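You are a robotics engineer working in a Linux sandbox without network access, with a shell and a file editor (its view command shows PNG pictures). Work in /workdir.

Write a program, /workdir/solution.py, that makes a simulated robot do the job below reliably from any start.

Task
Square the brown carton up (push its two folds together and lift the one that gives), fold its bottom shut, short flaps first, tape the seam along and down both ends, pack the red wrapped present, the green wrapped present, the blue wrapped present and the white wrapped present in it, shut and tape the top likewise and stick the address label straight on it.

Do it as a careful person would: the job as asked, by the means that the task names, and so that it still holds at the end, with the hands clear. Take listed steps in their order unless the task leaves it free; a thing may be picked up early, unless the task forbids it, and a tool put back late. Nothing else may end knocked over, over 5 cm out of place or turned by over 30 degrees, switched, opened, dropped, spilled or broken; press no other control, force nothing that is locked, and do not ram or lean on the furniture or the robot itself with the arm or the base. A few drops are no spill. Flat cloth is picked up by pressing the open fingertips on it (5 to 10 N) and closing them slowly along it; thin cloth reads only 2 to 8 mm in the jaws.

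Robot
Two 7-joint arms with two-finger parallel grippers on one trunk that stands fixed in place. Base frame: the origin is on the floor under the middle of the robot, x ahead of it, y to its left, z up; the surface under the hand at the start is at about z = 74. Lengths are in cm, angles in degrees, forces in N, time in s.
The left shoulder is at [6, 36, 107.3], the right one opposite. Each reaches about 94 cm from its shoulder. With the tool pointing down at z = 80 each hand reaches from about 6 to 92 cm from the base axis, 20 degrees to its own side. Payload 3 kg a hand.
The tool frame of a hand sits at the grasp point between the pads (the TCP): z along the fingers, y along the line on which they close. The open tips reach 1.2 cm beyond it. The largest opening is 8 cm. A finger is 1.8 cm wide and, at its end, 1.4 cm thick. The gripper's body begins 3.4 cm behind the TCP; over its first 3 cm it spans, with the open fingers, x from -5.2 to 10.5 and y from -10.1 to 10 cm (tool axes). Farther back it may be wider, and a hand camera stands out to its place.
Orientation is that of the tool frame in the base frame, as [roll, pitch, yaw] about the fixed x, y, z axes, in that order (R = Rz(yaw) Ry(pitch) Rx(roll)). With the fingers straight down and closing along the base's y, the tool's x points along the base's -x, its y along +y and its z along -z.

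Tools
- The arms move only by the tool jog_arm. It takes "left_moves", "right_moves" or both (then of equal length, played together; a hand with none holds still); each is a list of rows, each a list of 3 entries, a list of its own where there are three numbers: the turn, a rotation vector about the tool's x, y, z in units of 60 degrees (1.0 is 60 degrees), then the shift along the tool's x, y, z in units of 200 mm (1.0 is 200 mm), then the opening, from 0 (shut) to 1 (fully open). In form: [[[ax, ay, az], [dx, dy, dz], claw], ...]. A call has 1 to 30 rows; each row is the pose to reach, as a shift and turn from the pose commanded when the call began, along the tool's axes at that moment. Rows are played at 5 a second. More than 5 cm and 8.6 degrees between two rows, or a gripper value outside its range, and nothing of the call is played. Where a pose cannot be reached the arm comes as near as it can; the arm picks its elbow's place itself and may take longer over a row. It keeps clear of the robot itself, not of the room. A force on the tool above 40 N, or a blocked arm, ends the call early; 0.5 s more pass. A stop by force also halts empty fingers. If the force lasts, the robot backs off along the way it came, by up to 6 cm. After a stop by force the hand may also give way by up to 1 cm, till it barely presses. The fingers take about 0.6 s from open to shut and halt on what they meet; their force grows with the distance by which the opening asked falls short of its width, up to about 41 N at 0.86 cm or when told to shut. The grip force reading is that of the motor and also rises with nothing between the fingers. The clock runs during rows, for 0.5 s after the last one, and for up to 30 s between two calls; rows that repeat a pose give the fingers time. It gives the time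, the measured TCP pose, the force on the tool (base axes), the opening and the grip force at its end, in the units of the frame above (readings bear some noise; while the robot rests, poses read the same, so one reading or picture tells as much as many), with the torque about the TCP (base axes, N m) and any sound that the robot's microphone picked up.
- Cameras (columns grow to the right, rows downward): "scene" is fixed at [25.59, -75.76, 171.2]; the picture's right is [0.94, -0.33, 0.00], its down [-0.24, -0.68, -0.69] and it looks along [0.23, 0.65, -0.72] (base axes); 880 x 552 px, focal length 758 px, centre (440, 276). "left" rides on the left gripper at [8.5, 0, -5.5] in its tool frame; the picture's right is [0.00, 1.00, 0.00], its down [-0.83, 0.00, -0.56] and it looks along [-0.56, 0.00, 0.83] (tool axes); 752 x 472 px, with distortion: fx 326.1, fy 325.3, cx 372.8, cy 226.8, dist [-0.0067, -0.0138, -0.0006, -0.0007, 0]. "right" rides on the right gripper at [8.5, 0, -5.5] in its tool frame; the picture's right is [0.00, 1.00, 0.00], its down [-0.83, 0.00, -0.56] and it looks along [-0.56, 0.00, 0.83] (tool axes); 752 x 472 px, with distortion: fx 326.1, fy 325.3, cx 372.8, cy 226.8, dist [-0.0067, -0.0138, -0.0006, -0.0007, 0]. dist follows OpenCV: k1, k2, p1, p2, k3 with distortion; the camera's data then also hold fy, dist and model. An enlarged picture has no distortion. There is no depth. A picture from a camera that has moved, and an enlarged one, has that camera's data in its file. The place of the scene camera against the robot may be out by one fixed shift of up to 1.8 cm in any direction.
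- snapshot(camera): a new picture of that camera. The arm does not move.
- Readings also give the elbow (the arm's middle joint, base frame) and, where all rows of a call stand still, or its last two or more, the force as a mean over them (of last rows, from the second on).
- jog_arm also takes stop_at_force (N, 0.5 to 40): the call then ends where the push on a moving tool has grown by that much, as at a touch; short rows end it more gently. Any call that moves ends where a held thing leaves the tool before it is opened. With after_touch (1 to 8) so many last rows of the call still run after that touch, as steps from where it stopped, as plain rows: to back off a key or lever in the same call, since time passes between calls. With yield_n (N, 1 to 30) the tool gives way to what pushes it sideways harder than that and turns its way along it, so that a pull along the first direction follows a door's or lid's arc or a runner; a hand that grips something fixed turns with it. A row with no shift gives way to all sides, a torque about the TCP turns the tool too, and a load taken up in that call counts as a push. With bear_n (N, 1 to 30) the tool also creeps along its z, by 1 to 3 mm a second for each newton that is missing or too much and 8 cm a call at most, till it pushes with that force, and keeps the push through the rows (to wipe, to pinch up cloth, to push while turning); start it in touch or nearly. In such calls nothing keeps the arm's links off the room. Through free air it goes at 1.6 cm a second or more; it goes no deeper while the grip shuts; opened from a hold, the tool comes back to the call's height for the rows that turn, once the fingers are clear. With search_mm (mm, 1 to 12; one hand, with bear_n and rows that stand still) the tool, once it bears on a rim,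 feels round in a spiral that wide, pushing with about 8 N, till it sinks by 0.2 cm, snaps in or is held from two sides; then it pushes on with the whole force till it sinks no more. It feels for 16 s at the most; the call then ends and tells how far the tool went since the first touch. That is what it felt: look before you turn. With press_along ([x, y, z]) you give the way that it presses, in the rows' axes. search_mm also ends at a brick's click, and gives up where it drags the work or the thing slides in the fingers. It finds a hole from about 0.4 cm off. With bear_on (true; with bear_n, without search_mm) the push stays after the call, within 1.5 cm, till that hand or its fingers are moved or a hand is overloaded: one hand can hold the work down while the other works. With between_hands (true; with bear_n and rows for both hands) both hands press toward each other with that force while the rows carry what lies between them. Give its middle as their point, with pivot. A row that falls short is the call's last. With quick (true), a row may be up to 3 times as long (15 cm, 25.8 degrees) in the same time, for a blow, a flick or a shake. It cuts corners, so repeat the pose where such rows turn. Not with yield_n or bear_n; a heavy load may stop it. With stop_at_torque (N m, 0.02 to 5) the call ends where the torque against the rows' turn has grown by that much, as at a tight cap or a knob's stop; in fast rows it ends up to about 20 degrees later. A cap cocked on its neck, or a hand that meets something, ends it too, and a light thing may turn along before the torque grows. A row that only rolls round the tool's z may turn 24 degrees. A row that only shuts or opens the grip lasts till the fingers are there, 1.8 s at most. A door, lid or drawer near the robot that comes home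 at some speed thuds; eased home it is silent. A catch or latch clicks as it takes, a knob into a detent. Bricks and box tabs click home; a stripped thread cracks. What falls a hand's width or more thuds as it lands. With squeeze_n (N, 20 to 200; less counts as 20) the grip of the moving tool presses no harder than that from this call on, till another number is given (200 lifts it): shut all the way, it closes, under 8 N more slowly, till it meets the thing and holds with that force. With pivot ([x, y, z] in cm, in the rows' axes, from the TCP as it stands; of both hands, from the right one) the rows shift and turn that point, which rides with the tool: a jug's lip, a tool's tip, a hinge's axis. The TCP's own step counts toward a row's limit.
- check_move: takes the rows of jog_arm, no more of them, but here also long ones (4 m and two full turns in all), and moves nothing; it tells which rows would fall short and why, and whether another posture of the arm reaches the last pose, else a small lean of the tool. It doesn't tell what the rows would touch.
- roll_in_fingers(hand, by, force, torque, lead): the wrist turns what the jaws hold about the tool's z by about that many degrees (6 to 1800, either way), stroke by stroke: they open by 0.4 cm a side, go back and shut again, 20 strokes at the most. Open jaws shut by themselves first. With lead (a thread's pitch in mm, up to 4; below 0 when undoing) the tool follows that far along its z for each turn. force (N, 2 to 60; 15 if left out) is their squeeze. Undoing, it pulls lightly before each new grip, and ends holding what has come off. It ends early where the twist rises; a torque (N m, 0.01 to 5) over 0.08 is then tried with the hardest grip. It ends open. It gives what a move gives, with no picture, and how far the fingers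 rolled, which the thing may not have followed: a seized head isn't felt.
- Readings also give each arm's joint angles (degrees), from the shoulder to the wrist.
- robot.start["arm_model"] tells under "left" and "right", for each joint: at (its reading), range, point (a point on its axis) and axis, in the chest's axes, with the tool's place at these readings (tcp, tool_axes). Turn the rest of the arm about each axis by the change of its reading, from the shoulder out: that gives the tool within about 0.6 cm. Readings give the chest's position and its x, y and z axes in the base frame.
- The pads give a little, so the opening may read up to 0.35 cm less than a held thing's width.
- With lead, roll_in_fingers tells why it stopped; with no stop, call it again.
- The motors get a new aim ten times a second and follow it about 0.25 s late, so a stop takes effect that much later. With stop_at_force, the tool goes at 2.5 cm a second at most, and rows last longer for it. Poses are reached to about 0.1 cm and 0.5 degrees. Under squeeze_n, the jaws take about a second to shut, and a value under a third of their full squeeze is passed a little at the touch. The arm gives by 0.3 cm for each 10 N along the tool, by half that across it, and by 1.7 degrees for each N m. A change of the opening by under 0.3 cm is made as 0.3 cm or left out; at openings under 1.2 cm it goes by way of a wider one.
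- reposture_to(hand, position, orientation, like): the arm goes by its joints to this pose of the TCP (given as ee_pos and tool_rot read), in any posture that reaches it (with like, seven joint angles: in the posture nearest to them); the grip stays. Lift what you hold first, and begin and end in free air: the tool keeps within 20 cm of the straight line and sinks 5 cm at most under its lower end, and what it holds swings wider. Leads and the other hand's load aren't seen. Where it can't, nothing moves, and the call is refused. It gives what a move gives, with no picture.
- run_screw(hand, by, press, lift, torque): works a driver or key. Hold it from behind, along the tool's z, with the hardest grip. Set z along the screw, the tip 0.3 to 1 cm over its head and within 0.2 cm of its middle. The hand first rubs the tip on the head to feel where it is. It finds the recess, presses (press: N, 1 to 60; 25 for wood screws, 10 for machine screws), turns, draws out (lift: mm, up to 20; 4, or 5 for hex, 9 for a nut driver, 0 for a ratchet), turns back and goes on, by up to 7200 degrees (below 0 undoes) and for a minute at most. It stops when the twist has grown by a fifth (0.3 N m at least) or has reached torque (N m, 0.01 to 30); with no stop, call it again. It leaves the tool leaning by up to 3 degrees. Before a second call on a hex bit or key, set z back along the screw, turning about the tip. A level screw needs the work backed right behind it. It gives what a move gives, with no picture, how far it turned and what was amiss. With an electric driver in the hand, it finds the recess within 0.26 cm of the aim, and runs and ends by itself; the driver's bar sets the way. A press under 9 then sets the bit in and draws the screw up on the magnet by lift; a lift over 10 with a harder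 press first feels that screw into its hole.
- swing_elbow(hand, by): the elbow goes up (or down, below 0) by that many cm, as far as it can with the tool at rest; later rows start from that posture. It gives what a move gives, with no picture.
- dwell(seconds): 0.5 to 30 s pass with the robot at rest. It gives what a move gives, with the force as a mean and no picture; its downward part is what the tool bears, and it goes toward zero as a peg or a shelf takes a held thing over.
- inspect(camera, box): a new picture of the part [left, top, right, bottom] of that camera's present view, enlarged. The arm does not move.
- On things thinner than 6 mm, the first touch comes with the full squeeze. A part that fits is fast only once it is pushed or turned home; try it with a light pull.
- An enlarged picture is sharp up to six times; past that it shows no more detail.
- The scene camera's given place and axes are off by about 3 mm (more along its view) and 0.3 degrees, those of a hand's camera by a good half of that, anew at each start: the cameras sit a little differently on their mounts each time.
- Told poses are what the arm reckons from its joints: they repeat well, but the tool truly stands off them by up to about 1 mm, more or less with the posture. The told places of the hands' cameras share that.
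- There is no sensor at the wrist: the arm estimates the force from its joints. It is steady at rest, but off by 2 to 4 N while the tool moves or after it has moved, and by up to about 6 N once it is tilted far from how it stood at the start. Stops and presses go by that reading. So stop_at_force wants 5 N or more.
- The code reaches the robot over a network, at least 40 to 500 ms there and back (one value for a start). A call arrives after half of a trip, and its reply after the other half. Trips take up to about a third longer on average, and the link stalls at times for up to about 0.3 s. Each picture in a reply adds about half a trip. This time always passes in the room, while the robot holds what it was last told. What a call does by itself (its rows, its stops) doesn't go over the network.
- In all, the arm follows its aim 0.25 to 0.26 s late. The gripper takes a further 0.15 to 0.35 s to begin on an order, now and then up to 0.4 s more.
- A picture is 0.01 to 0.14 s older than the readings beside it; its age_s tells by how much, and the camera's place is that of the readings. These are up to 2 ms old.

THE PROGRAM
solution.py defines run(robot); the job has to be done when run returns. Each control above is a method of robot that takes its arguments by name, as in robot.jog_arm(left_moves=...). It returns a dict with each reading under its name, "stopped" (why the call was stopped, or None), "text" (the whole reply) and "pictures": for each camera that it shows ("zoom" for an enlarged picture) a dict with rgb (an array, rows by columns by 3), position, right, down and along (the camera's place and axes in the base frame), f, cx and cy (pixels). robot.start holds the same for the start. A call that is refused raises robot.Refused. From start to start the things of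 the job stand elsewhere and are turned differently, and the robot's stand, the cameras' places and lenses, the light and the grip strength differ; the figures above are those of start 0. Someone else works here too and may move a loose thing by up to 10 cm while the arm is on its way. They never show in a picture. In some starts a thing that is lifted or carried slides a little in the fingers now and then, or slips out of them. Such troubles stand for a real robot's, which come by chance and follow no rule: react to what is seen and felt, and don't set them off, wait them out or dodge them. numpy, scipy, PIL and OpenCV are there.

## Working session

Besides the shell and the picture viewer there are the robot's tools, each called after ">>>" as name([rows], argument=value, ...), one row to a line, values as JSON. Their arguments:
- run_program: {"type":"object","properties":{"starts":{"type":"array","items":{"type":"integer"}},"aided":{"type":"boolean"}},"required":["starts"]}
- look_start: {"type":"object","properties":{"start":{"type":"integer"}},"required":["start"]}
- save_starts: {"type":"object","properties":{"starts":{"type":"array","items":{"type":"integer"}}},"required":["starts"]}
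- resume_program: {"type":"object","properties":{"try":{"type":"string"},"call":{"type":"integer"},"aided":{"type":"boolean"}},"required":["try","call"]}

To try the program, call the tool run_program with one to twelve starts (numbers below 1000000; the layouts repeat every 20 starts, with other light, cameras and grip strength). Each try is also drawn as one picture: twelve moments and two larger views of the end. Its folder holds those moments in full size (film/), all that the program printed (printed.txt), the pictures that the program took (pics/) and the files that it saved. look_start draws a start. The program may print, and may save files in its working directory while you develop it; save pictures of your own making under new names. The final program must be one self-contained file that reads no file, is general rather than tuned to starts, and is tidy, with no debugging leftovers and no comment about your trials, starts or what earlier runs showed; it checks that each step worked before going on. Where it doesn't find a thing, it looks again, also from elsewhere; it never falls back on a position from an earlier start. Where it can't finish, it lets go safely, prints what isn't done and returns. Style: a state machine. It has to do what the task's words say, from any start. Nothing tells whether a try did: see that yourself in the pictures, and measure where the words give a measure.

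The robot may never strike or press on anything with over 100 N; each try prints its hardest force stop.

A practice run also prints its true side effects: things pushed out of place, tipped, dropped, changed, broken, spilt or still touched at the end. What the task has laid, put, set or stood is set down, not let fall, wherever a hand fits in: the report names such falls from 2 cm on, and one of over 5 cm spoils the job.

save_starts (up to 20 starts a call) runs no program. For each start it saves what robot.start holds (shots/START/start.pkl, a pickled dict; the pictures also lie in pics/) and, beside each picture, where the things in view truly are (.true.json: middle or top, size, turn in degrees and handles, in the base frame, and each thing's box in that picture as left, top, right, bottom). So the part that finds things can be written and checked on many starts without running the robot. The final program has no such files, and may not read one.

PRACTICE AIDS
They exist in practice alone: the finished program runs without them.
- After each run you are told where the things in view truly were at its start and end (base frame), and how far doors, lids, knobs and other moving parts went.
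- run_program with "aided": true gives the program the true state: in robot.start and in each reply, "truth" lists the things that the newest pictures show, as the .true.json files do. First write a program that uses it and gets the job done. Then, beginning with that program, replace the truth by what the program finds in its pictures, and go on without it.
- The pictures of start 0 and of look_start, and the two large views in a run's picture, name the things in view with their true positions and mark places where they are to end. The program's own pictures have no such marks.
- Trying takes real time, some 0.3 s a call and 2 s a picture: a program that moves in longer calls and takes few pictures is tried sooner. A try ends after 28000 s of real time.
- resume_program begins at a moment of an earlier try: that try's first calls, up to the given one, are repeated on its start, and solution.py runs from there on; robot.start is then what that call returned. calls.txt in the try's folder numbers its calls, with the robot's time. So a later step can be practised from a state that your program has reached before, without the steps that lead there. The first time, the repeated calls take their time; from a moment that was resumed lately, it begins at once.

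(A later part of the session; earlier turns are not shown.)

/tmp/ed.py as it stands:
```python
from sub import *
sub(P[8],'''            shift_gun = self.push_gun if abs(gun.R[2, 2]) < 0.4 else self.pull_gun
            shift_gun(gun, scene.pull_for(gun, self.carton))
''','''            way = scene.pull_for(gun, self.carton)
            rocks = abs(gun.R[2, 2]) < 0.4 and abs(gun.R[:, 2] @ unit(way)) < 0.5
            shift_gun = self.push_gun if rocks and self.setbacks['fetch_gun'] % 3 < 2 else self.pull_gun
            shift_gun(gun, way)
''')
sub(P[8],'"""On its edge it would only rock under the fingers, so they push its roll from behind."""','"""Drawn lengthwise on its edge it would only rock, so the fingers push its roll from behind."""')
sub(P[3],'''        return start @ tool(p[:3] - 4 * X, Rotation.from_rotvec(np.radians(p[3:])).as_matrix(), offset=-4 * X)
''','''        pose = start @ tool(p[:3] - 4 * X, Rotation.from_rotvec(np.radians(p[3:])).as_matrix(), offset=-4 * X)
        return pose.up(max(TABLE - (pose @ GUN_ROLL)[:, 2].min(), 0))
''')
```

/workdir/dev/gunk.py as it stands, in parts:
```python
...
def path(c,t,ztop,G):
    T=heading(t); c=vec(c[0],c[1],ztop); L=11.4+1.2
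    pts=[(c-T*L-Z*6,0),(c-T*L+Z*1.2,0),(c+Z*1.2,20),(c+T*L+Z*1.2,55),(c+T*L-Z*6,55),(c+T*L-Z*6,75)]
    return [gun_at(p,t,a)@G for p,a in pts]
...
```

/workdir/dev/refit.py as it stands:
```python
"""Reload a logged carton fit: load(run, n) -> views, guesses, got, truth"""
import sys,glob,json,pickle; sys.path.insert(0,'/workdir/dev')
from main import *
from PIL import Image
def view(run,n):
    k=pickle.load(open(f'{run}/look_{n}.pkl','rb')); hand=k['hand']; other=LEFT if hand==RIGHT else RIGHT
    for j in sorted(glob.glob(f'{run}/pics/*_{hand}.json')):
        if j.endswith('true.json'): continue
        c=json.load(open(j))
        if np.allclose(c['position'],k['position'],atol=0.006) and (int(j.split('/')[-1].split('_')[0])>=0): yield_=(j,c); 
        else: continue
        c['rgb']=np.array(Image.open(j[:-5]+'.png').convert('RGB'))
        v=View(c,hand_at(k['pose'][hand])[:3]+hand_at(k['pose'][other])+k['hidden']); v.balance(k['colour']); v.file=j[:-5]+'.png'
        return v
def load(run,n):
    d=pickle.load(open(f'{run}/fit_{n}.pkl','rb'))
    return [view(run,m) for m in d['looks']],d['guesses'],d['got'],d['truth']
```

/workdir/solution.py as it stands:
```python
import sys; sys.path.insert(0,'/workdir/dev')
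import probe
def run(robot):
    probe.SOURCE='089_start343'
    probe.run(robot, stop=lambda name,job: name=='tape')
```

```bash
cd /workdir; cat runs/093_start343/brief.txt | cut -c1-200
```

```text
>fetch_gun #326 t644 
 #339 fallen [77.9,-4.9,79.3] x[-0.25,-0.89,0.38] z[0.96,-0.17,0.23] true ([77.8, -4.6, 78.9], -106.0, 90) [333, 336, 339] 4s
TROUBLE #345 fetch_gun the tape gun had to be moved
>look_again #347 t696 
>fetch_gun #347 t696 
 #360 fallen [77.3,-29.6,78.9] x[-0.14,-0.91,0.38] z[0.99,-0.14,0.03] true ([77.4, -29.5, 78.9], -98.0, 90) [354, 357, 360] 2s
TROUBLE #366 fetch_gun the tape gun had to be moved
>look_again #368 t741 
>fetch_gun #368 t741 
 #381 fallen [66.5,-27.1,77.1] x[-0.39,-0.92,-0.03] z[-0.0,-0.03,1.0] true ([66.7, -27.0, 76.9], -114.0, 0) [375, 378, 381] 3s
 #385 fallen [66.4,-27.0,77.1] x[-0.41,-0.91,0.05] z[0.07,0.03,1.0] true ([66.7, -27.0, 76.9], -114.0, 0) [375, 378, 381, 385] 0s
TROUBLE #387 fetch_gun the hand met the tape gun too early
>look_again #389 t783 
>fetch_gun #389 t783 
 #402 fallen [66.9,-27.0,77.6] x[-0.46,-0.89,-0.08] z[-0.02,-0.08,1.0] true ([67.3, -27.2, 76.9], -119.0, 0) [396, 399, 402] 4s
 #405 fallen [66.9,-27.2,77.2] x[-0.49,-0.87,0.06] z[0.08,0.02,1.0] true ([67.3, -27.2, 76.9], -119.0, 0) [396, 399, 402, 405] 0s
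TROUBLE #407 fetch_gun the hand met the tape gun too early
>look_again #409 t821 
>fetch_gun #409 t821 
 #422 fallen [68.0,-18.9,82.3] x[0.18,0.98,0.07] z[0.91,-0.19,0.37] true ([68.4, -27.7, 76.9], -127.0, 0) [416, 419, 422] 3s
TROUBLE #426 fetch_gun the tape gun had to be moved
>look_again #428 t864 
>fetch_gun #428 t864 
 #441 fallen [67.9,-24.5,84.6] x[-0.06,0.79,0.61] z[-0.9,0.22,-0.38] true ([70.7, -30.6, 76.9], -151.0, 0) [435, 438, 441] 3s
TROUBLE #445 fetch_gun the tape gun had to be moved
>look_again #447 t902 
>fetch_gun #447 t902 
 #461 fallen [66.7,-31.4,85.9] x[0.06,0.73,0.68] z[-0.91,0.32,-0.26] true ([69.7, -39.8, 76.9], 175.0, 0) [455, 458, 461] 3s
TROUBLE #464 fetch_gun the tape gun was missed
>look_again #466 t939 
>fetch_gun #466 t939 
 #479 fallen [66.9,-31.5,85.8] x[0.09,0.73,0.68] z[-0.89,0.36,-0.27] true ([69.7, -39.8, 76.9], 175.0, 0) [473, 476, 479] 3s
TROUBLE #482 fetch_gun the tape gun was missed
>look_again #484 t976 
>fetch_gun #484 t976 
 #497 fallen [66.8,-31.5,85.9] x[0.08,0.74,0.67] z[-0.89,0.36,-0.29] true ([69.7, -39.8, 76.9], 175.0, 0) [491, 494, 497] 3s
TROUBLE #500 fetch_gun the tape gun was missed
END #502 t1013 real604 elbow34/58 margin(12, 'rJ7#338') done8
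```

```bash
cd /workdir; cat > /tmp/a.py <<'E'
import sys; sys.path.insert(0,'/workdir/dev')
from refit import *
run='runs/093_start343'
ims=[cv2.imread(view(run,n).file) for n in (354,357,375,378,396,416,435,455,458)]
cv2.imwrite('view/a.png',cv2.resize(np.vstack([np.hstack(ims[i:i+3]) for i in (0,3,6)]),None,fx=0.62,fy=0.62))
for n in (339,357,378,399,419,438,458):
    T=pickle.load(open(f'{run}/look_{n}.pkl','rb'))['truth']; print(n,T.get('brown carton',{}).get('centre'),T.get('brown carton',{}).get('yaw'))
E
python3 /tmp/a.py; grep "push_gun\|tip_gun\|grip_gun\|pull_gun\|come_over" runs/093_start343/log.txt | grep -v "^==" | cut -c1-190 | head -24
```

```text
339 [58.7, 7.2, 79.2] 1.0
357 [62.7, -0.7, 79.2] -33.0
378 [62.7, -0.7, 79.2] -33.0
399 [63.0, -1.8, 79.2] -24.0
419 [65.6, -2.2, 79.2] -26.0
438 [64.4, -8.2, 79.2] -15.0
458 [69.9, -16.6, 79.2] -37.0
#340 t669  come_over:1668 come_to_roll:1690 | r[74.5,-1.2,102.0] F[-1,0,0] o0.0 g27 q[28,35,-1,80,-2,50,28]
#341 t672  come_over:1669 come_to_roll:1690 | r[75.7,-0.6,94.2] F[-1,0,0] o0.0 g27 q[28,42,0,80,-2,43,28]
#342 t676  come_over:1669 come_to_roll:1690 | r[76.8,0.1,86.4] F[-1,1,0] o0.0 g27 q[28,52,-1,75,-2,39,29]
#343 t679  push_gun:1704 fetch_gun:1661 | r[76.7,0.0,83.4] F[0,-1,0] o0.0 g27 q[28,55,-1,74,-2,36,29]
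#344 t685  push_gun:1705 fetch_gun:1661 | r[76.9,-13.8,83.3] F[-2,2,2] o0.0 g27 q[16,46,1,92,0,28,17]
#345 t691  push_gun:1705 fetch_gun:1661 | r[77.0,-27.2,83.3] F[-1,0,0] o0.0 g27 q[3,42,4,99,3,25,3]
#361 t719  come_over:1668 tip_gun_over:1673 | r[75.7,-29.6,102.0] F[0,0,1] o8.01 g0 q[3,34,10,78,-28,77,-62]
#362 t725  come_over:1669 tip_gun_over:1673 | r[77.0,-29.3,88.7] F[-2,0,1] o8.01 g0 q[4,45,8,79,-30,66,-56]
#363 t728  tip_gun_over:1674 fetch_gun:1654 | r[76.9,-31.6,83.1] F[-1,0,1] o8.01 g0 q[3,49,7,81,-32,60,-56]
#364 t731  tip_gun_over:1675 fetch_gun:1654 | r[76.9,-31.6,83.1] F[-1,1,1] o5.42 g17 q[3,49,7,80,-32,60,-56]
#365 t735  tip_gun_over:1676 fetch_gun:1654 | r[70.4,-30.6,82.9] F[-1,0,-5] o5.42 g20 q[25,35,-18,113,-86,24,17]
#366 t736  tip_gun_over:1678 fetch_gun:1654 | r[70.4,-30.6,83.0] F[0,1,-1] o8.01 g0 q[25,35,-18,113,-86,24,17]
#382 t766  come_over:1668 lay_gun_back:1710 | r[70.0,-14.5,102.0] F[-2,0,0] o6.16 g0 q[11,25,9,93,-3,62,-47]
#383 t770  come_over:1669 lay_gun_back:1710 | r[70.0,-14.4,93.7] F[0,-1,2] o6.16 g0 q[11,30,9,97,-4,52,-46]
#384 t774  come_over:1669 lay_gun_back:1710 | r[70.0,-14.4,85.9] F[-2,0,0] o6.16 g0 q[11,37,8,98,-5,44,-46]
#386 t776  grip_gun:1584 lay_gun_back:1712 | r[70.6,-13.9,82.7] F[-5,0,7] o5.95 g2 q[13,44,7,90,-6,51,-44]
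#387 t778  grip_gun:1585 lay_gun_back:1712 | r[70.5,-14.0,80.5] F[-4,2,1] o5.95 g1 q[13,46,7,91,-6,48,-43] stopped in row 7 (right hand): the force on the tool changed by as much as was aske
#403 t806  come_over:1668 lay_gun_back:1710 | r[71.2,-15.2,101.9] F[-2,0,0] o5.98 g0 q[-3,27,23,92,-8,61,-41]
#404 t813  come_over:1669 lay_gun_back:1710 | r[71.2,-15.2,87.0] F[-1,0,1] o5.98 g0 q[0,38,20,97,-12,44,-39]
#406 t814  grip_gun:1584 lay_gun_back:1712 | r[72.3,-14.8,82.6] F[-4,0,2] o6.05 g1 q[5,48,16,85,-14,55,-35]
#407 t816  grip_gun:1585 lay_gun_back:1712 | r[72.2,-14.8,80.5] F[-3,3,2] o6.02 g1 q[5,49,16,85,-15,52,-35] stopped in row 7 (right hand): the force on the tool changed by as much as was ask
#423 t846  come_over:1668 come_to_roll:1690 | r[68.2,-6.9,101.9] F[-2,0,0] o2.42 g0 q[3,30,28,88,-14,66,33]
#424 t851  come_over:1669 come_to_roll:1690 | r[68.2,-7.0,90.2] F[-3,-2,3] o0.0 g20 q[5,38,24,93,-18,53,36]
#425 t854  push_gun:1704 fetch_gun:1661 | r[68.2,-6.8,87.7] F[0,0,2] o0.0 g20 q[6,40,23,94,-19,51,36] stopped in row 10 (right hand): the force on the tool changed by as much as was asked; t
```

View /workdir/view/a.png

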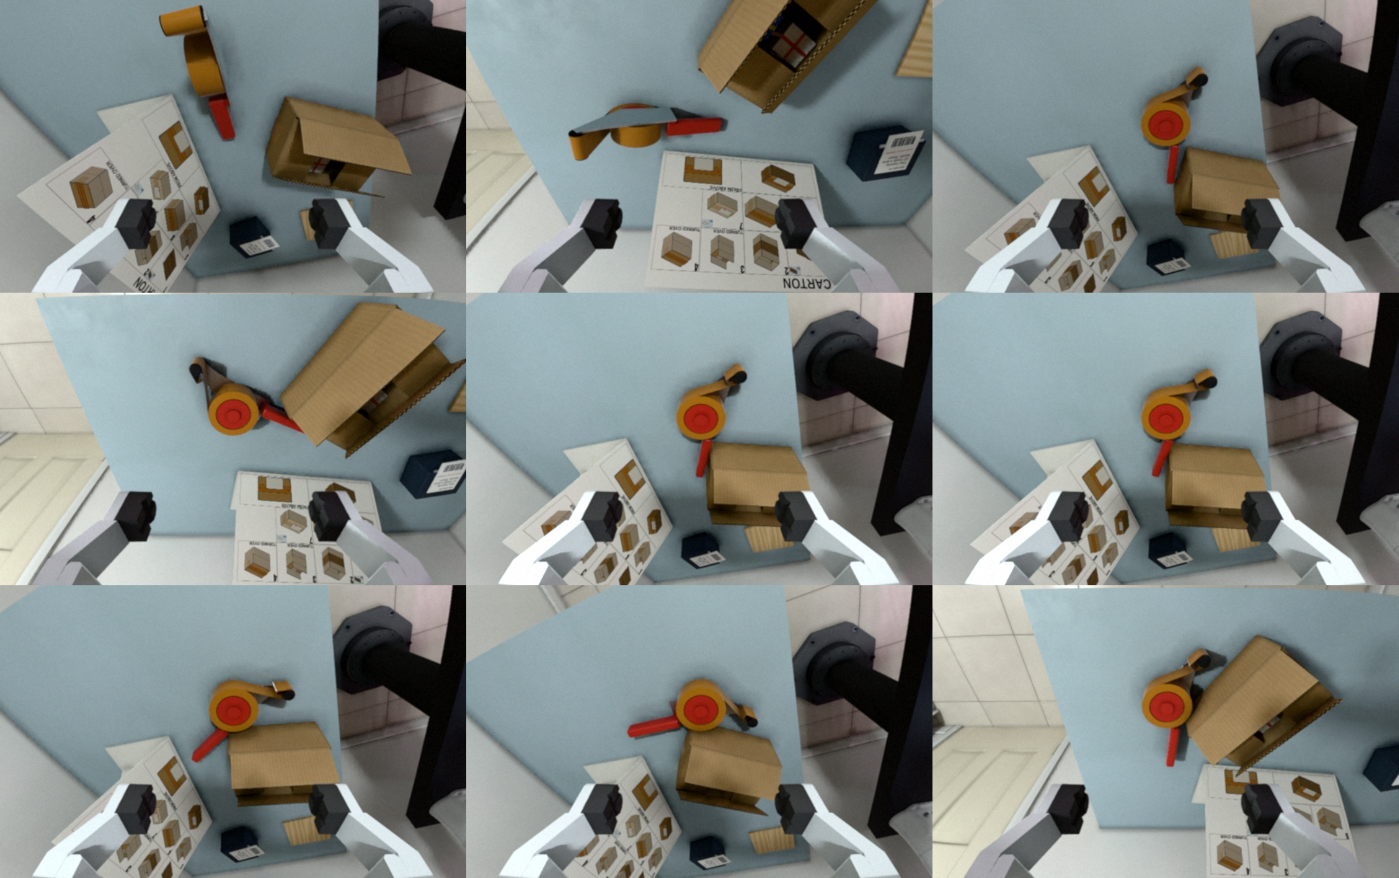

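```bash
cd /workdir && cp dev/main_084.py solution.py && wc -l solution.py dev/main.py && ls src && cat tools/ed.sh tools/build.sh
```

```text
  2118 solution.py
  2187 dev/main.py
  4305 total
p1_geom.py
p2_vision.py
p3_things.py
p4_carton.py
p5_poses.py
p6_scene.py
p7_arms.py
p8_job.py
#!/bin/bash
cd /workdir/tools && python3 -c "import sys; sys.path.insert(0,'.'); exec(open('/tmp/ed.py').read())" && bash build.sh
#!/bin/bash
cd /workdir; cat src/p[0-9]*.py > dev/main.py
```

```bash
cd /workdir && cat src/p8*.py | sed -n 1,420p
```

```text
# ---------------------------------------------------------------- the job

STEPS = ('square the carton', 'fold the bottom', 'tape the bottom', *(f'pack the {name} present' for name in PRESENTS),
         'fold the top', 'tape the top', 'put the tape gun back', 'stick the label on')
SURVEYS = (((50, 16, 126, 3), (44, -26, 126, 18)), ((40, 24, 128, 10), (56, -34, 128, 2)),
           ((54, 6, 122, 6), (38, -22, 128, 8)))

# The hand's body fits the carton only along its middle, so the presents go there in two stacks, the right one first.
# For each layer and stack: the hand's lean, its offset along the present and its place across the carton.
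STOWAGE = (((15, 1.6, 0.3), (20, -1.0, 2.7)), ((0, 1.4, -2.0), (10, -1.0, 2.7)))
FLOOR = 0.5


def sweep(*stations, step=5):
    """Values in steps from the first station through the others, without the first."""
    return [value for first, last in zip(stations, stations[1:])
            for value in np.linspace(first, last, int(np.ceil(np.abs(np.subtract(last, first)).max() / step)) + 1)[1:]]


def expect(condition, complaint):
    if not condition:
        raise Trouble(complaint)


class Job:
    """Each state looks at what it needs, acts, checks the result and returns the next state."""

    def __init__(self, robot):
        self.arms, self.scene, self.done = Arms(robot), Scene(), set()
        self.flat = self.carton = self.place = None  # the carton flat, standing, and where it is to be taped
        self.views = []  # the pictures in which the standing carton was last seen
        self.overbend = 18  # how far past upright the long flaps are pushed so that they stay upright
        self.gun_grip, self.rips = None, 0  # the hand in the gun's frame; rips heard on the walls, until checked
        self.stacks, self.blocked = ([], []), []  # heights of the packed presents; grasps that met something
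        self.lifted, self.jams = False, 0  # of the present that is being packed
        self.skew = None  # of the hand against the label
        self.setbacks, self.bends, self.regrips = Counter(), 0, 0

    @property
    def end(self):
        """The end of the carton that is up."""
        return 'bottom' if self.carton.frame.p[2] > ON_FLAPS - 1 else 'top'

    def unpacked(self):
        return [name for name in PRESENTS if f'pack the {name} present' not in self.done]

    def next_state(self):
        """What the standing carton needs next, as it was last seen."""
        long, short = self.carton.long.values(), self.carton.short.values()
        if 'stick the label on' in self.done:
            return None
        if self.rips:
            return self.check_taped
        if f'tape the {self.end}' in self.done:
            return self.turn_over if self.end == 'bottom' else self.tidy_gun
        if self.lifted and find_inside(self.views, self.unpacked()[0], self.carton.frame) is not None:
            return self.take_out
        if self.end == 'top' and self.unpacked():
            return self.pack if max(long) < -45 else self.open_long_flaps
        if min(long) > 26:
            return self.hold_flaps_shut
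        if min(short) > 45:
            return self.fold_long_flaps
        lowest, highest = (-14, -2) if self.end == 'top' or self.setbacks['fold_short_flaps'] else (-14, 6)
        return self.fold_short_flaps if lowest < min(long) and max(long) < highest else self.raise_long_flaps

    # ---- looking

    def clear_height(self):
        return (self.carton.frame.p[2] if self.carton else ON_FLAPS) + 12

    def clutter(self):
        return [frame @ solid for frame, solid in self.scene.small_things()]

    def overview(self, which=0):
        self.arms.travel(self.clear_height(), **{hand: aim_camera(vec(x, y, z), (x + ahead, y, TABLE), -X).jaws(8)
                                                 for hand, (x, y, z, ahead) in zip(HANDS, SURVEYS[which])})
        self.arms.unwind()
        return [self.arms.look(hand) for hand in HANDS]

    def views_across(self, centre, z, yaw=65):
        self.arms.travel(self.clear_height(), **{hand: overlook(sign, centre, z, yaw) for hand, sign in SIGN.items()})
        self.arms.unwind()
        return [self.arms.look(hand, self.clutter()) for hand in HANDS]

    def measure(self, *guesses):
        """Look at the standing carton and keep whichever guess, once fitted, shows it best."""
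        frame = guesses[0].frame
        for yaw, rise, match in ((65, 28, 0.6), (45, 34, 0.6), (55, 24, 0.5)):
            self.views = self.views_across(frame.p, min(frame.p[2] + rise, 121), yaw)
            carton = best_carton(self.views, guesses, match)
            if carton:
                self.carton = carton
                return
        raise Trouble('the carton is not seen as expected')

    def stand_by(self):
        """The right hand goes where it is out of the left one's way and has the carton in view."""
        self.arms.travel(self.clear_height(), right=overlook(-1, self.carton.frame.p - 16 * Y, TABLE + 38))

    def carton_stayed(self):
        """A glance from the right hand, since somebody may have moved the carton."""
        seen = best_carton([self.arms.look(RIGHT, self.clutter())], [self.carton])
        return bool(seen) and seen.frame.gap(self.carton.frame)[0] < 1.5

    def taken(self):
        """Where no present and no board can be."""
        scene = self.scene
        solids = [rectangle(0, scene.edge, -90, 90), rectangle(0, 120, scene.left_end, 90)]
        solids += gun_solids(scene.gun) + [scene.feeder @ FEEDER, scene.label @ LABEL]
        solids += [scene.leaflet @ rectangle(-0.5, 30, -25, 25)] if scene.leaflet else []
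        return solids + (self.carton.solids()[:1] if self.carton else [self.flat @ FLAT])

    # ---- states

    def survey(self):
        scene, views = self.scene, []
        for which in range(len(SURVEYS)):
            views += self.overview(which)
            scene.edge, scene.right_end, scene.left_end = find_table(views)
            self.arms.wall = scene.left_end
            scene.leaflet = find_leaflet(views, scene.edge)
            scene.gun = scene.gun_home = find_gun(views)
            scene.label = scene.feeder = find_label(views)
            self.flat = find_flat_carton(views)
            if self.flat and scene.gun and scene.label:
                scene.board = find_board(views, self.taken())
            if scene.board:
                scene.presents = {name: find_present(views[-2], name, scene.board, self.taken()) for name in PRESENTS}
                if all(scene.presents.values()) and scene.leaflet:
                    break
        expect(scene.board, 'the things of the job were not all found')
        return self.slide_carton

    def find_flat_again(self):
        for which in range(len(SURVEYS)):
            flat = find_flat_carton(self.overview(which))
            if flat:
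                self.flat = flat
                return
        raise Trouble('the flat carton was not found')

    def follow_flat(self, hands):
        """True if the flat carton still lies about where it was seen."""
        flat = follow_flat_carton([self.arms.look(hand, self.clutter()) for hand in hands], self.flat)
        if flat and self.flat.gap(flat)[0] < 2 and self.flat.gap(flat)[1] < 5:
            self.flat = flat
            return True
        self.find_flat_again()
        return False

    def slide_carton(self):
        """Slide the flat carton to where both hands fit beside its folds, the one that gives on the left."""
        arms, goal = self.arms, self.scene.place_for_squaring(self.flat)
        for _ in range(4):
            shift, turn = self.flat.gap(goal)
            if shift < 1.2 and turn < 4:
                break
            midway = self.flat.toward(goal, 0.5).yaw
            press = Pose([0, 0, 2.3], down(wrap(midway - 45, 180) + 45 - midway), 8)
            arms.travel(TABLE + 20, left=overlook(1, goal.p + 20 * Y, TABLE + 42), right=self.flat @ press.up(12))
            if not self.follow_flat(HANDS):
                continue
            arms.move(right=self.flat @ press.up(1), step=2.5)
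            arms.move(right=self.flat @ press.up(-0.6), step=0.3)
            arms.move(right=[frame @ press.up(-0.6) for frame in self.scene.way_to_slide(self.flat, goal)],
                      step=1, turn=3)
            self.find_flat_again()
        expect(self.flat.gap(goal)[0] < 3 and self.flat.gap(goal)[1] < 10, 'the flat carton did not slide')
        return self.square

    def square(self):
        """Push the folds together, lift the one that gives, and open the tube past square so that it stays open."""
        arms = self.arms
        arms.travel(TABLE + 20, **{hand: self.flat @ beside_fold(sign, 1, 16) for hand, sign in SIGN.items()})
        if not self.follow_flat(HANDS):
            return self.slide_carton if self.setback(self.slide_carton, 'the flat carton has moved') else None
        flat, preload = self.flat, 0.95 + 0.05 * self.setbacks['square']
        arms.move_both(flat, beside_fold, [(1, 4)], step=2.5)
        expect(not arms.move_both(flat, beside_fold, [(1, 1.4)], step=0.5, stop_at_force=10),
               'a hand met something beside the carton')
        arms.move_both(flat, beside_fold, [-preload], step=0.25)
        arms.move(left=[flat @ fold_lifted(angle, preload - angle / 80) for angle in sweep(0, 35, step=1.5)])
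        arms.move_both(flat, folds_opened, sweep((37.5, 0, 0), (60, 25, 10), (90, 40, 20), (115, 60, 32), step=3.5))
        try:
            arms.move_both(flat, folds_opened, sweep((115, 60, 32), (136, 78, 42), step=2), stop_at_force=15)
        finally:
            back = sweep((122, 66, 35), (110, 57, 30), (85, 40, 22), (66, 30, 20), step=3.5)
            arms.move_both(flat, folds_opened, back)
        arms.move(left=arms.aim[LEFT].moved(flat.R @ vec(-8, 0, 4)),
                  right=arms.aim[RIGHT].moved(flat.R @ vec(3, 0, 10)), step=0.8)
        return self.stand_up

    def stand_up(self):
        """Pinch the upper bottom flap and set the tube on its top flaps, its long walls across the robot."""
        arms = self.arms
        views = self.views_across(self.flat.p, TABLE + 40)
        tube = find_lying_carton(views, self.flat)
        if tube is None:
            self.tip_onto_long_wall(views)
            self.find_flat_again()
            return self.slide_carton if self.setback(self.square, 'the carton did not open') else None
        x, y, yaw, corner = tube
        crease = level(x, y, yaw) @ level(2 * HALF_WIDTH * cos(corner), -5.05, 90, SKIN + 2 * HALF_WIDTH * sin(corner))
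        self.place = self.scene.place_for_taping(ON_FLAPS, self.flat.p)
        arms.travel(TABLE + 28, left=crease @ at_lying_flap(12, 12, 40), right=overlook(-1, self.place.p - 22 * Y, 112))
        arms.move(left=crease @ [at_lying_flap(11.5, 0.5), at_lying_flap(5.3, 0)], step=2)
        arms.move(left=[crease @ at_lying_flap(5.3, rise, 62, opening)
                        for rise, opening in ((0.3, 3), (0.8, 1.5)) + ((1.5, 0),) * 4])
        expect(arms.pose[LEFT].opening > 0.15, 'the flap was missed')
        on_flap = Pose([-HALF_WIDTH * cos(corner), -HALF_WIDTH * sin(corner), 5.65], down(180), 0)
        pinch = within_reach(LEFT, level(*self.place.p[:2], 90, ON_FLAPS) @ on_flap.up(8)).up(-8)
        with arms.carrying():
            arms.move(left=[crease @ at_lying_flap(5.3, 9, 62, 0), crease @ at_lying_flap(1, 16, 40, 0), pinch.up(8)],
                      step=2, turn=5)
            arms.move(left=pinch.up(2.5), step=1.5)
        arms.move(left=pinch.up(-1.2), step=0.4, stop_at_force=6)
        arms.grip(LEFT, 4)
        self.measure(Carton(pinch @ on_flap.inv(), 85 - corner))
        self.done.add('square the carton')
        return self.next_state()

    def tip_onto_long_wall(self, views):
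        """A tube that was let go too early may have come down on its short wall."""
        tube = find_lying_carton(views, self.flat, HALF_WIDTH)
        if tube is not None:
            first, last = (level(*tube[:3]) @ behind_tall_tube(tube[3], gap) for gap in (3, -10))
            self.arms.travel(TABLE + 30, left=overlook(1, self.flat.p + 25 * Y, TABLE + 40), right=first.up(5))
            self.arms.move(right=[first, last], step=0.6, stop_at_force=10)
            raise Trouble('the carton stood on its short wall')

    def turn_carton(self, goal):
        """Pinch the right long flap and carry the open carton to the goal frame."""
        arms = self.arms
        for _ in range(3):
            carton = self.carton
            shift, turn = carton.frame.gap(goal)
            if shift < 2 and turn < 6:
                return
            pinch = pinch_right_flap(carton.long[-1])
            arms.travel(self.clear_height() + 2, left=overlook(1, goal.p + 14 * Y, self.clear_height() + 10),
                        right=carton.frame @ pinch.up(4))
            missed = arms.move(right=carton.frame @ pinch, step=0.5, stop_at_force=10) or arms.grip(RIGHT, 0) < 0.15
            if not missed:
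                pinch = pinch.jaws(0)
                arms.move(right=[carton.frame.toward(goal, share) @ pinch.up(0.6) for share in np.linspace(0, 1, 17)]
                          + [goal @ pinch], step=1.5)
                carton = carton.placed(goal)
            arms.grip(RIGHT, 4)
            self.measure(carton)
        raise Trouble('the carton did not turn')

    def fold_short_flaps(self):
        """Both at once and past level, so that they stay well bent."""
        arms = self.arms
        if self.end == 'top':
            self.place = self.scene.place_for_taping(ON_BOTTOM, self.carton.frame.p)
        self.turn_carton(level(*self.place.p[:2], 90, self.place.p[2]))
        frame = self.carton.frame
        y = np.clip(4.1 - FLAP * sin(self.carton.long[1]), 3.7, 5.7)  # the long flap passes between fingers and camera
        arms.travel(self.clear_height(), **{hand: frame @ at_short(sign, y, -4, 12) for hand, sign in SIGN.items()})
        arms.move_both(frame, at_short, [(y, -3.5, 4)], step=2)
        arms.move_both(frame, push_short, [(y, angle) for angle in (0, *sweep(0, 128))], step=0.6, stop_at_force=20)
        reached = (frame.inv() @ arms.aim[LEFT]).p
        angle = np.clip(bearing([reached[2], 11 - reached[0]]), 0, 90)
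        arms.move_both(frame, push_short, [(y, share * angle) for share in (1, 0.7, 0.45)], step=1)
        arms.move_both(frame, at_short, [(y, 0, 12)])
        self.measure(Carton(frame, 2, self.carton.long.values(), (60, 60)))
        expect(min(self.carton.short.values()) > 45, 'the short flaps did not fold')
        return self.next_state()

    def fold_long_flaps(self):
        """Upright short flaps would wedge the long ones, so they are held down until the right one covers them."""
        arms = self.arms
        if self.carton.long[-1] < 15:
            self.turn_carton(self.place)
        frame, (left, right), x = self.carton.frame, self.carton.long.values(), self.carton.between_short_flaps(4.4)

        def edge(side, first, last):
            return [frame @ on_long_edge(side, angle) for angle in sweep(first, last, step=4)]
        first = press_short_flaps(x, 11, 0) if right < 35 else on_long_edge(1, left, 4)
        arms.travel(self.clear_height(), left=frame @ first, right=frame @ on_long_edge(-1, right, 4, 33))
        if right < 35:
            arms.move(left=frame @ press_short_flaps(x, 6, 0), step=2.5)
            arms.move(left=frame @ [press_short_flaps(x, 0, 0), press_short_flaps(x, -1, 8)], step=0.8)
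        arms.move(right=frame @ on_long_edge(-1, right, 0.6), step=1.5)
        arms.move(right=frame @ on_long_edge(-1, right), step=0.3)
        if right < 35:
            arms.move(right=edge(-1, right, 40))
            arms.move(left=frame @ press_short_flaps(x, 11, 8), step=2)
            arms.grip(LEFT, 0)
        left -= 3
        arms.move(left=frame @ [on_long_edge(1, left, 4), on_long_edge(1, left, 0.6)], step=1.5)
        arms.move(left=frame @ on_long_edge(1, left), step=0.3)
        arms.move(right=edge(-1, max(right, 40), 66))
        expect(not arms.move(left=edge(1, left, 66), stop_at_force=18), 'the left long flap did not follow')
        arms.move_both(frame, on_long_edge, sweep(66, 90, step=4))
        arms.call('dwell', seconds=10 if self.end == 'top' else 2)
        arms.move_both(frame, on_long_edge, [(angle, 0.3, 55) for angle in (80, 70, 60, 50, 40)] + [(35, 3, 45)],
                       step=1)
        self.measure(Carton(frame, 2, (47, 47), (85, 85)))
        expect(min(self.carton.long.values()) > 26, 'the long flaps did not fold')
        return self.next_state()

    def hold_flaps_shut(self):
        arms, frame = self.arms, self.carton.frame
        first = np.clip(min(self.carton.long.values()) - 12, 15, 35)
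        arms.travel(self.clear_height(), left=frame @ on_long_flaps(first, 5),
                    right=frame @ Pose([2, -20, 20], down(90), 8))
        arms.turn_right_shoulder()
        arms.move(left=frame @ on_long_flaps(first, 1.5), step=2)
        arms.move(left=frame @ [*map(on_long_flaps, sweep(first, 90)), on_long_flaps(90, -0.4)])
        shut = best_carton([arms.look(RIGHT, self.clutter())], [Carton(frame, 2, (90, 90), (90, 90))])
        expect(shut and min(shut.long.values()) > 75, 'the long flaps are not shut')
        self.carton = shut
        self.done.add(f'fold the {self.end}')
        return self.take_gun

    def grip_gun(self, grip, squeeze):
        arms, grip = self.arms, grip.jaws(6)
        arms.move(right=grip @ Pose(-5.5 * Z, opening=6), step=2.5)
        expect(not arms.move(right=grip @ Pose(-0.5 * Z, opening=6), step=0.5, stop_at_force=10),
               'the hand met the tape gun too early')
        arms.move(right=grip, step=0.3)
        expect(1.8 < arms.grip(RIGHT, 0, squeeze_n=squeeze) < 2.6, 'the tape gun was missed')

    def lift_gun(self):
        arms, scene = self.arms, self.scene
        expect(scene.gun, 'the tape gun is lost')
        for _ in range(3):
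            arms.travel(self.clear_height() + 2, right=scene.gun @ Pose([-5, -1.8, 16], down(0), 8))
            believed, scene.gun = scene.gun, find_gun([arms.look(RIGHT)])
            expect(scene.gun, 'the tape gun is not where it was')
            scene.gun_home = scene.gun_home if self.gun_grip else scene.gun
            if scene.gun.gap(believed)[0] < 2:
                break
        gun, scene.gun, self.gun_grip = scene.gun, None, GUN_GRIP
        expect(not scene.crowding(cloud(hand_at(gun @ GUN_GRIP)), self.carton, 0.5), 'the tape gun is hemmed in')
        self.grip_gun(gun @ GUN_GRIP, 200)
        arms.move(right=[gun_raised(gun, share) @ GUN_GRIP for share in np.linspace(0, 1, 11)])

    def take_gun(self):
        self.lift_gun()
        return self.tape

    def tidy_gun(self):
        """After a fall the gun may lie beside its place."""
        if self.scene.gun:
            shift, turn = self.scene.gun.gap(self.scene.gun_home)
            if shift > 3 or turn > 15:
                self.lift_gun()
                self.put_gun_back()
            self.done.add('put the tape gun back')
        return self.take_label

    def see_fallen_gun(self):
        """The gun's pose, and the views that it was found in."""
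        arms, hidden = self.arms, self.clutter() + self.scene.before_table()
        for which in range(len(SURVEYS)):
            views = self.overview(which)
            for view in views:
                view.hide(hidden)
            red = find_red(views)
            if red is None:
                continue
            views = []
            for yaw in (70, 0, -70):
                arms.travel(self.clear_height(), left=overlook(1, vec(50, 25, 0), TABLE + 38),
                            right=within_reach(RIGHT, overlook(-1, red, TABLE + 38, yaw)))
                views.append(arms.look(RIGHT, hidden))
            gun = find_fallen_gun(views, self.carton)
            if gun:
                return gun, views
        raise Trouble('the tape gun was not found')

    def fetch_gun(self):
        """One step toward having the fallen gun lie at its place again, the right way up."""
        scene, home = self.scene, self.scene.gun_home
        gun, views = self.see_fallen_gun()
        lying = level(*gun.p[:2], gun.yaw, GUN_Z)
        upright, (shift, turn) = gun.R[2, 2] > 0.95 and gun.p[2] < GUN_Z + 2, lying.gap(home)
        if upright and shift < 12 and turn < 45 and scene.risk([lying @ GUN_GRIP.jaws(6)], self.carton) < 1:
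            scene.gun, self.setbacks['fetch_gun'] = lying, 0
            return self.look_again
        grips = [(lean, twist) for lean in range(-225, 46, 15) for twist in (0, 180)]
        grip = scene.safest(grips, lambda *grip: [gun @ on_gun_tail(*grip, back) for back in (0, 8)], self.carton)
        fall = abs(gun.R[2, 1]) > 0.85 and scene.safest(
            ((40, 0), (40, 6), (40, 12), (-40, 0)),
            lambda *fall: [on_standing_gun(gun), on_standing_gun(gun, *fall)], self.carton)
        if fall:
            self.tip_gun_over(gun, *fall)
        elif grip and not (upright and turn < 35):
            self.lay_gun_back(gun, views, *grip)
        else:
            way = scene.pull_for(gun, self.carton)
            rocks = abs(gun.R[2, 2]) < 0.5 and abs(gun.R[:, 2] @ unit(way)) < 0.5
            shift_gun = self.push_gun if rocks and self.setbacks['fetch_gun'] % 3 < 2 else self.pull_gun
            shift_gun(gun, way)
        raise Trouble('the tape gun had to be moved')

    def come_over(self, pose):
        """Take the right hand slowly to a pose in free air, turning its wrist the way that stays within its range."""
        arms, above = self.arms, self.clear_height() + 6
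        halfway = down(20 + wrap(facing(pose) - 40) / 2)
        arms.move(right=[within_reach(RIGHT, Pose([*pose.p[:2], above], R, pose.opening)) for R in (halfway, pose.R)])
        expect(not arms.move(right=pose, step=0.5, stop_at_force=15), 'the hand met something above the tape gun')

    def tip_gun_over(self, gun, tip, slide):
        arms = self.arms
        self.come_over(on_standing_gun(gun, back=6))
        expect(not arms.move(right=on_standing_gun(gun), step=0.5, stop_at_force=10), 'the hand met the tape gun')
        expect(arms.grip(RIGHT, 0, squeeze_n=20) > 4, 'the tape gun was missed')
        arms.move(right=[on_standing_gun(gun, share * tip, share * slide).up(0.3).jaws(0)
                         for share in np.linspace(0, 1, 9)], step=0.7, stop_at_force=20)
        arms.grip(RIGHT, 8)

    def come_to_roll(self, gun, offset, way, *parts):
        """Come over a pose at the roll, clear of these parts of the gun, from which the hand can go that way."""
```

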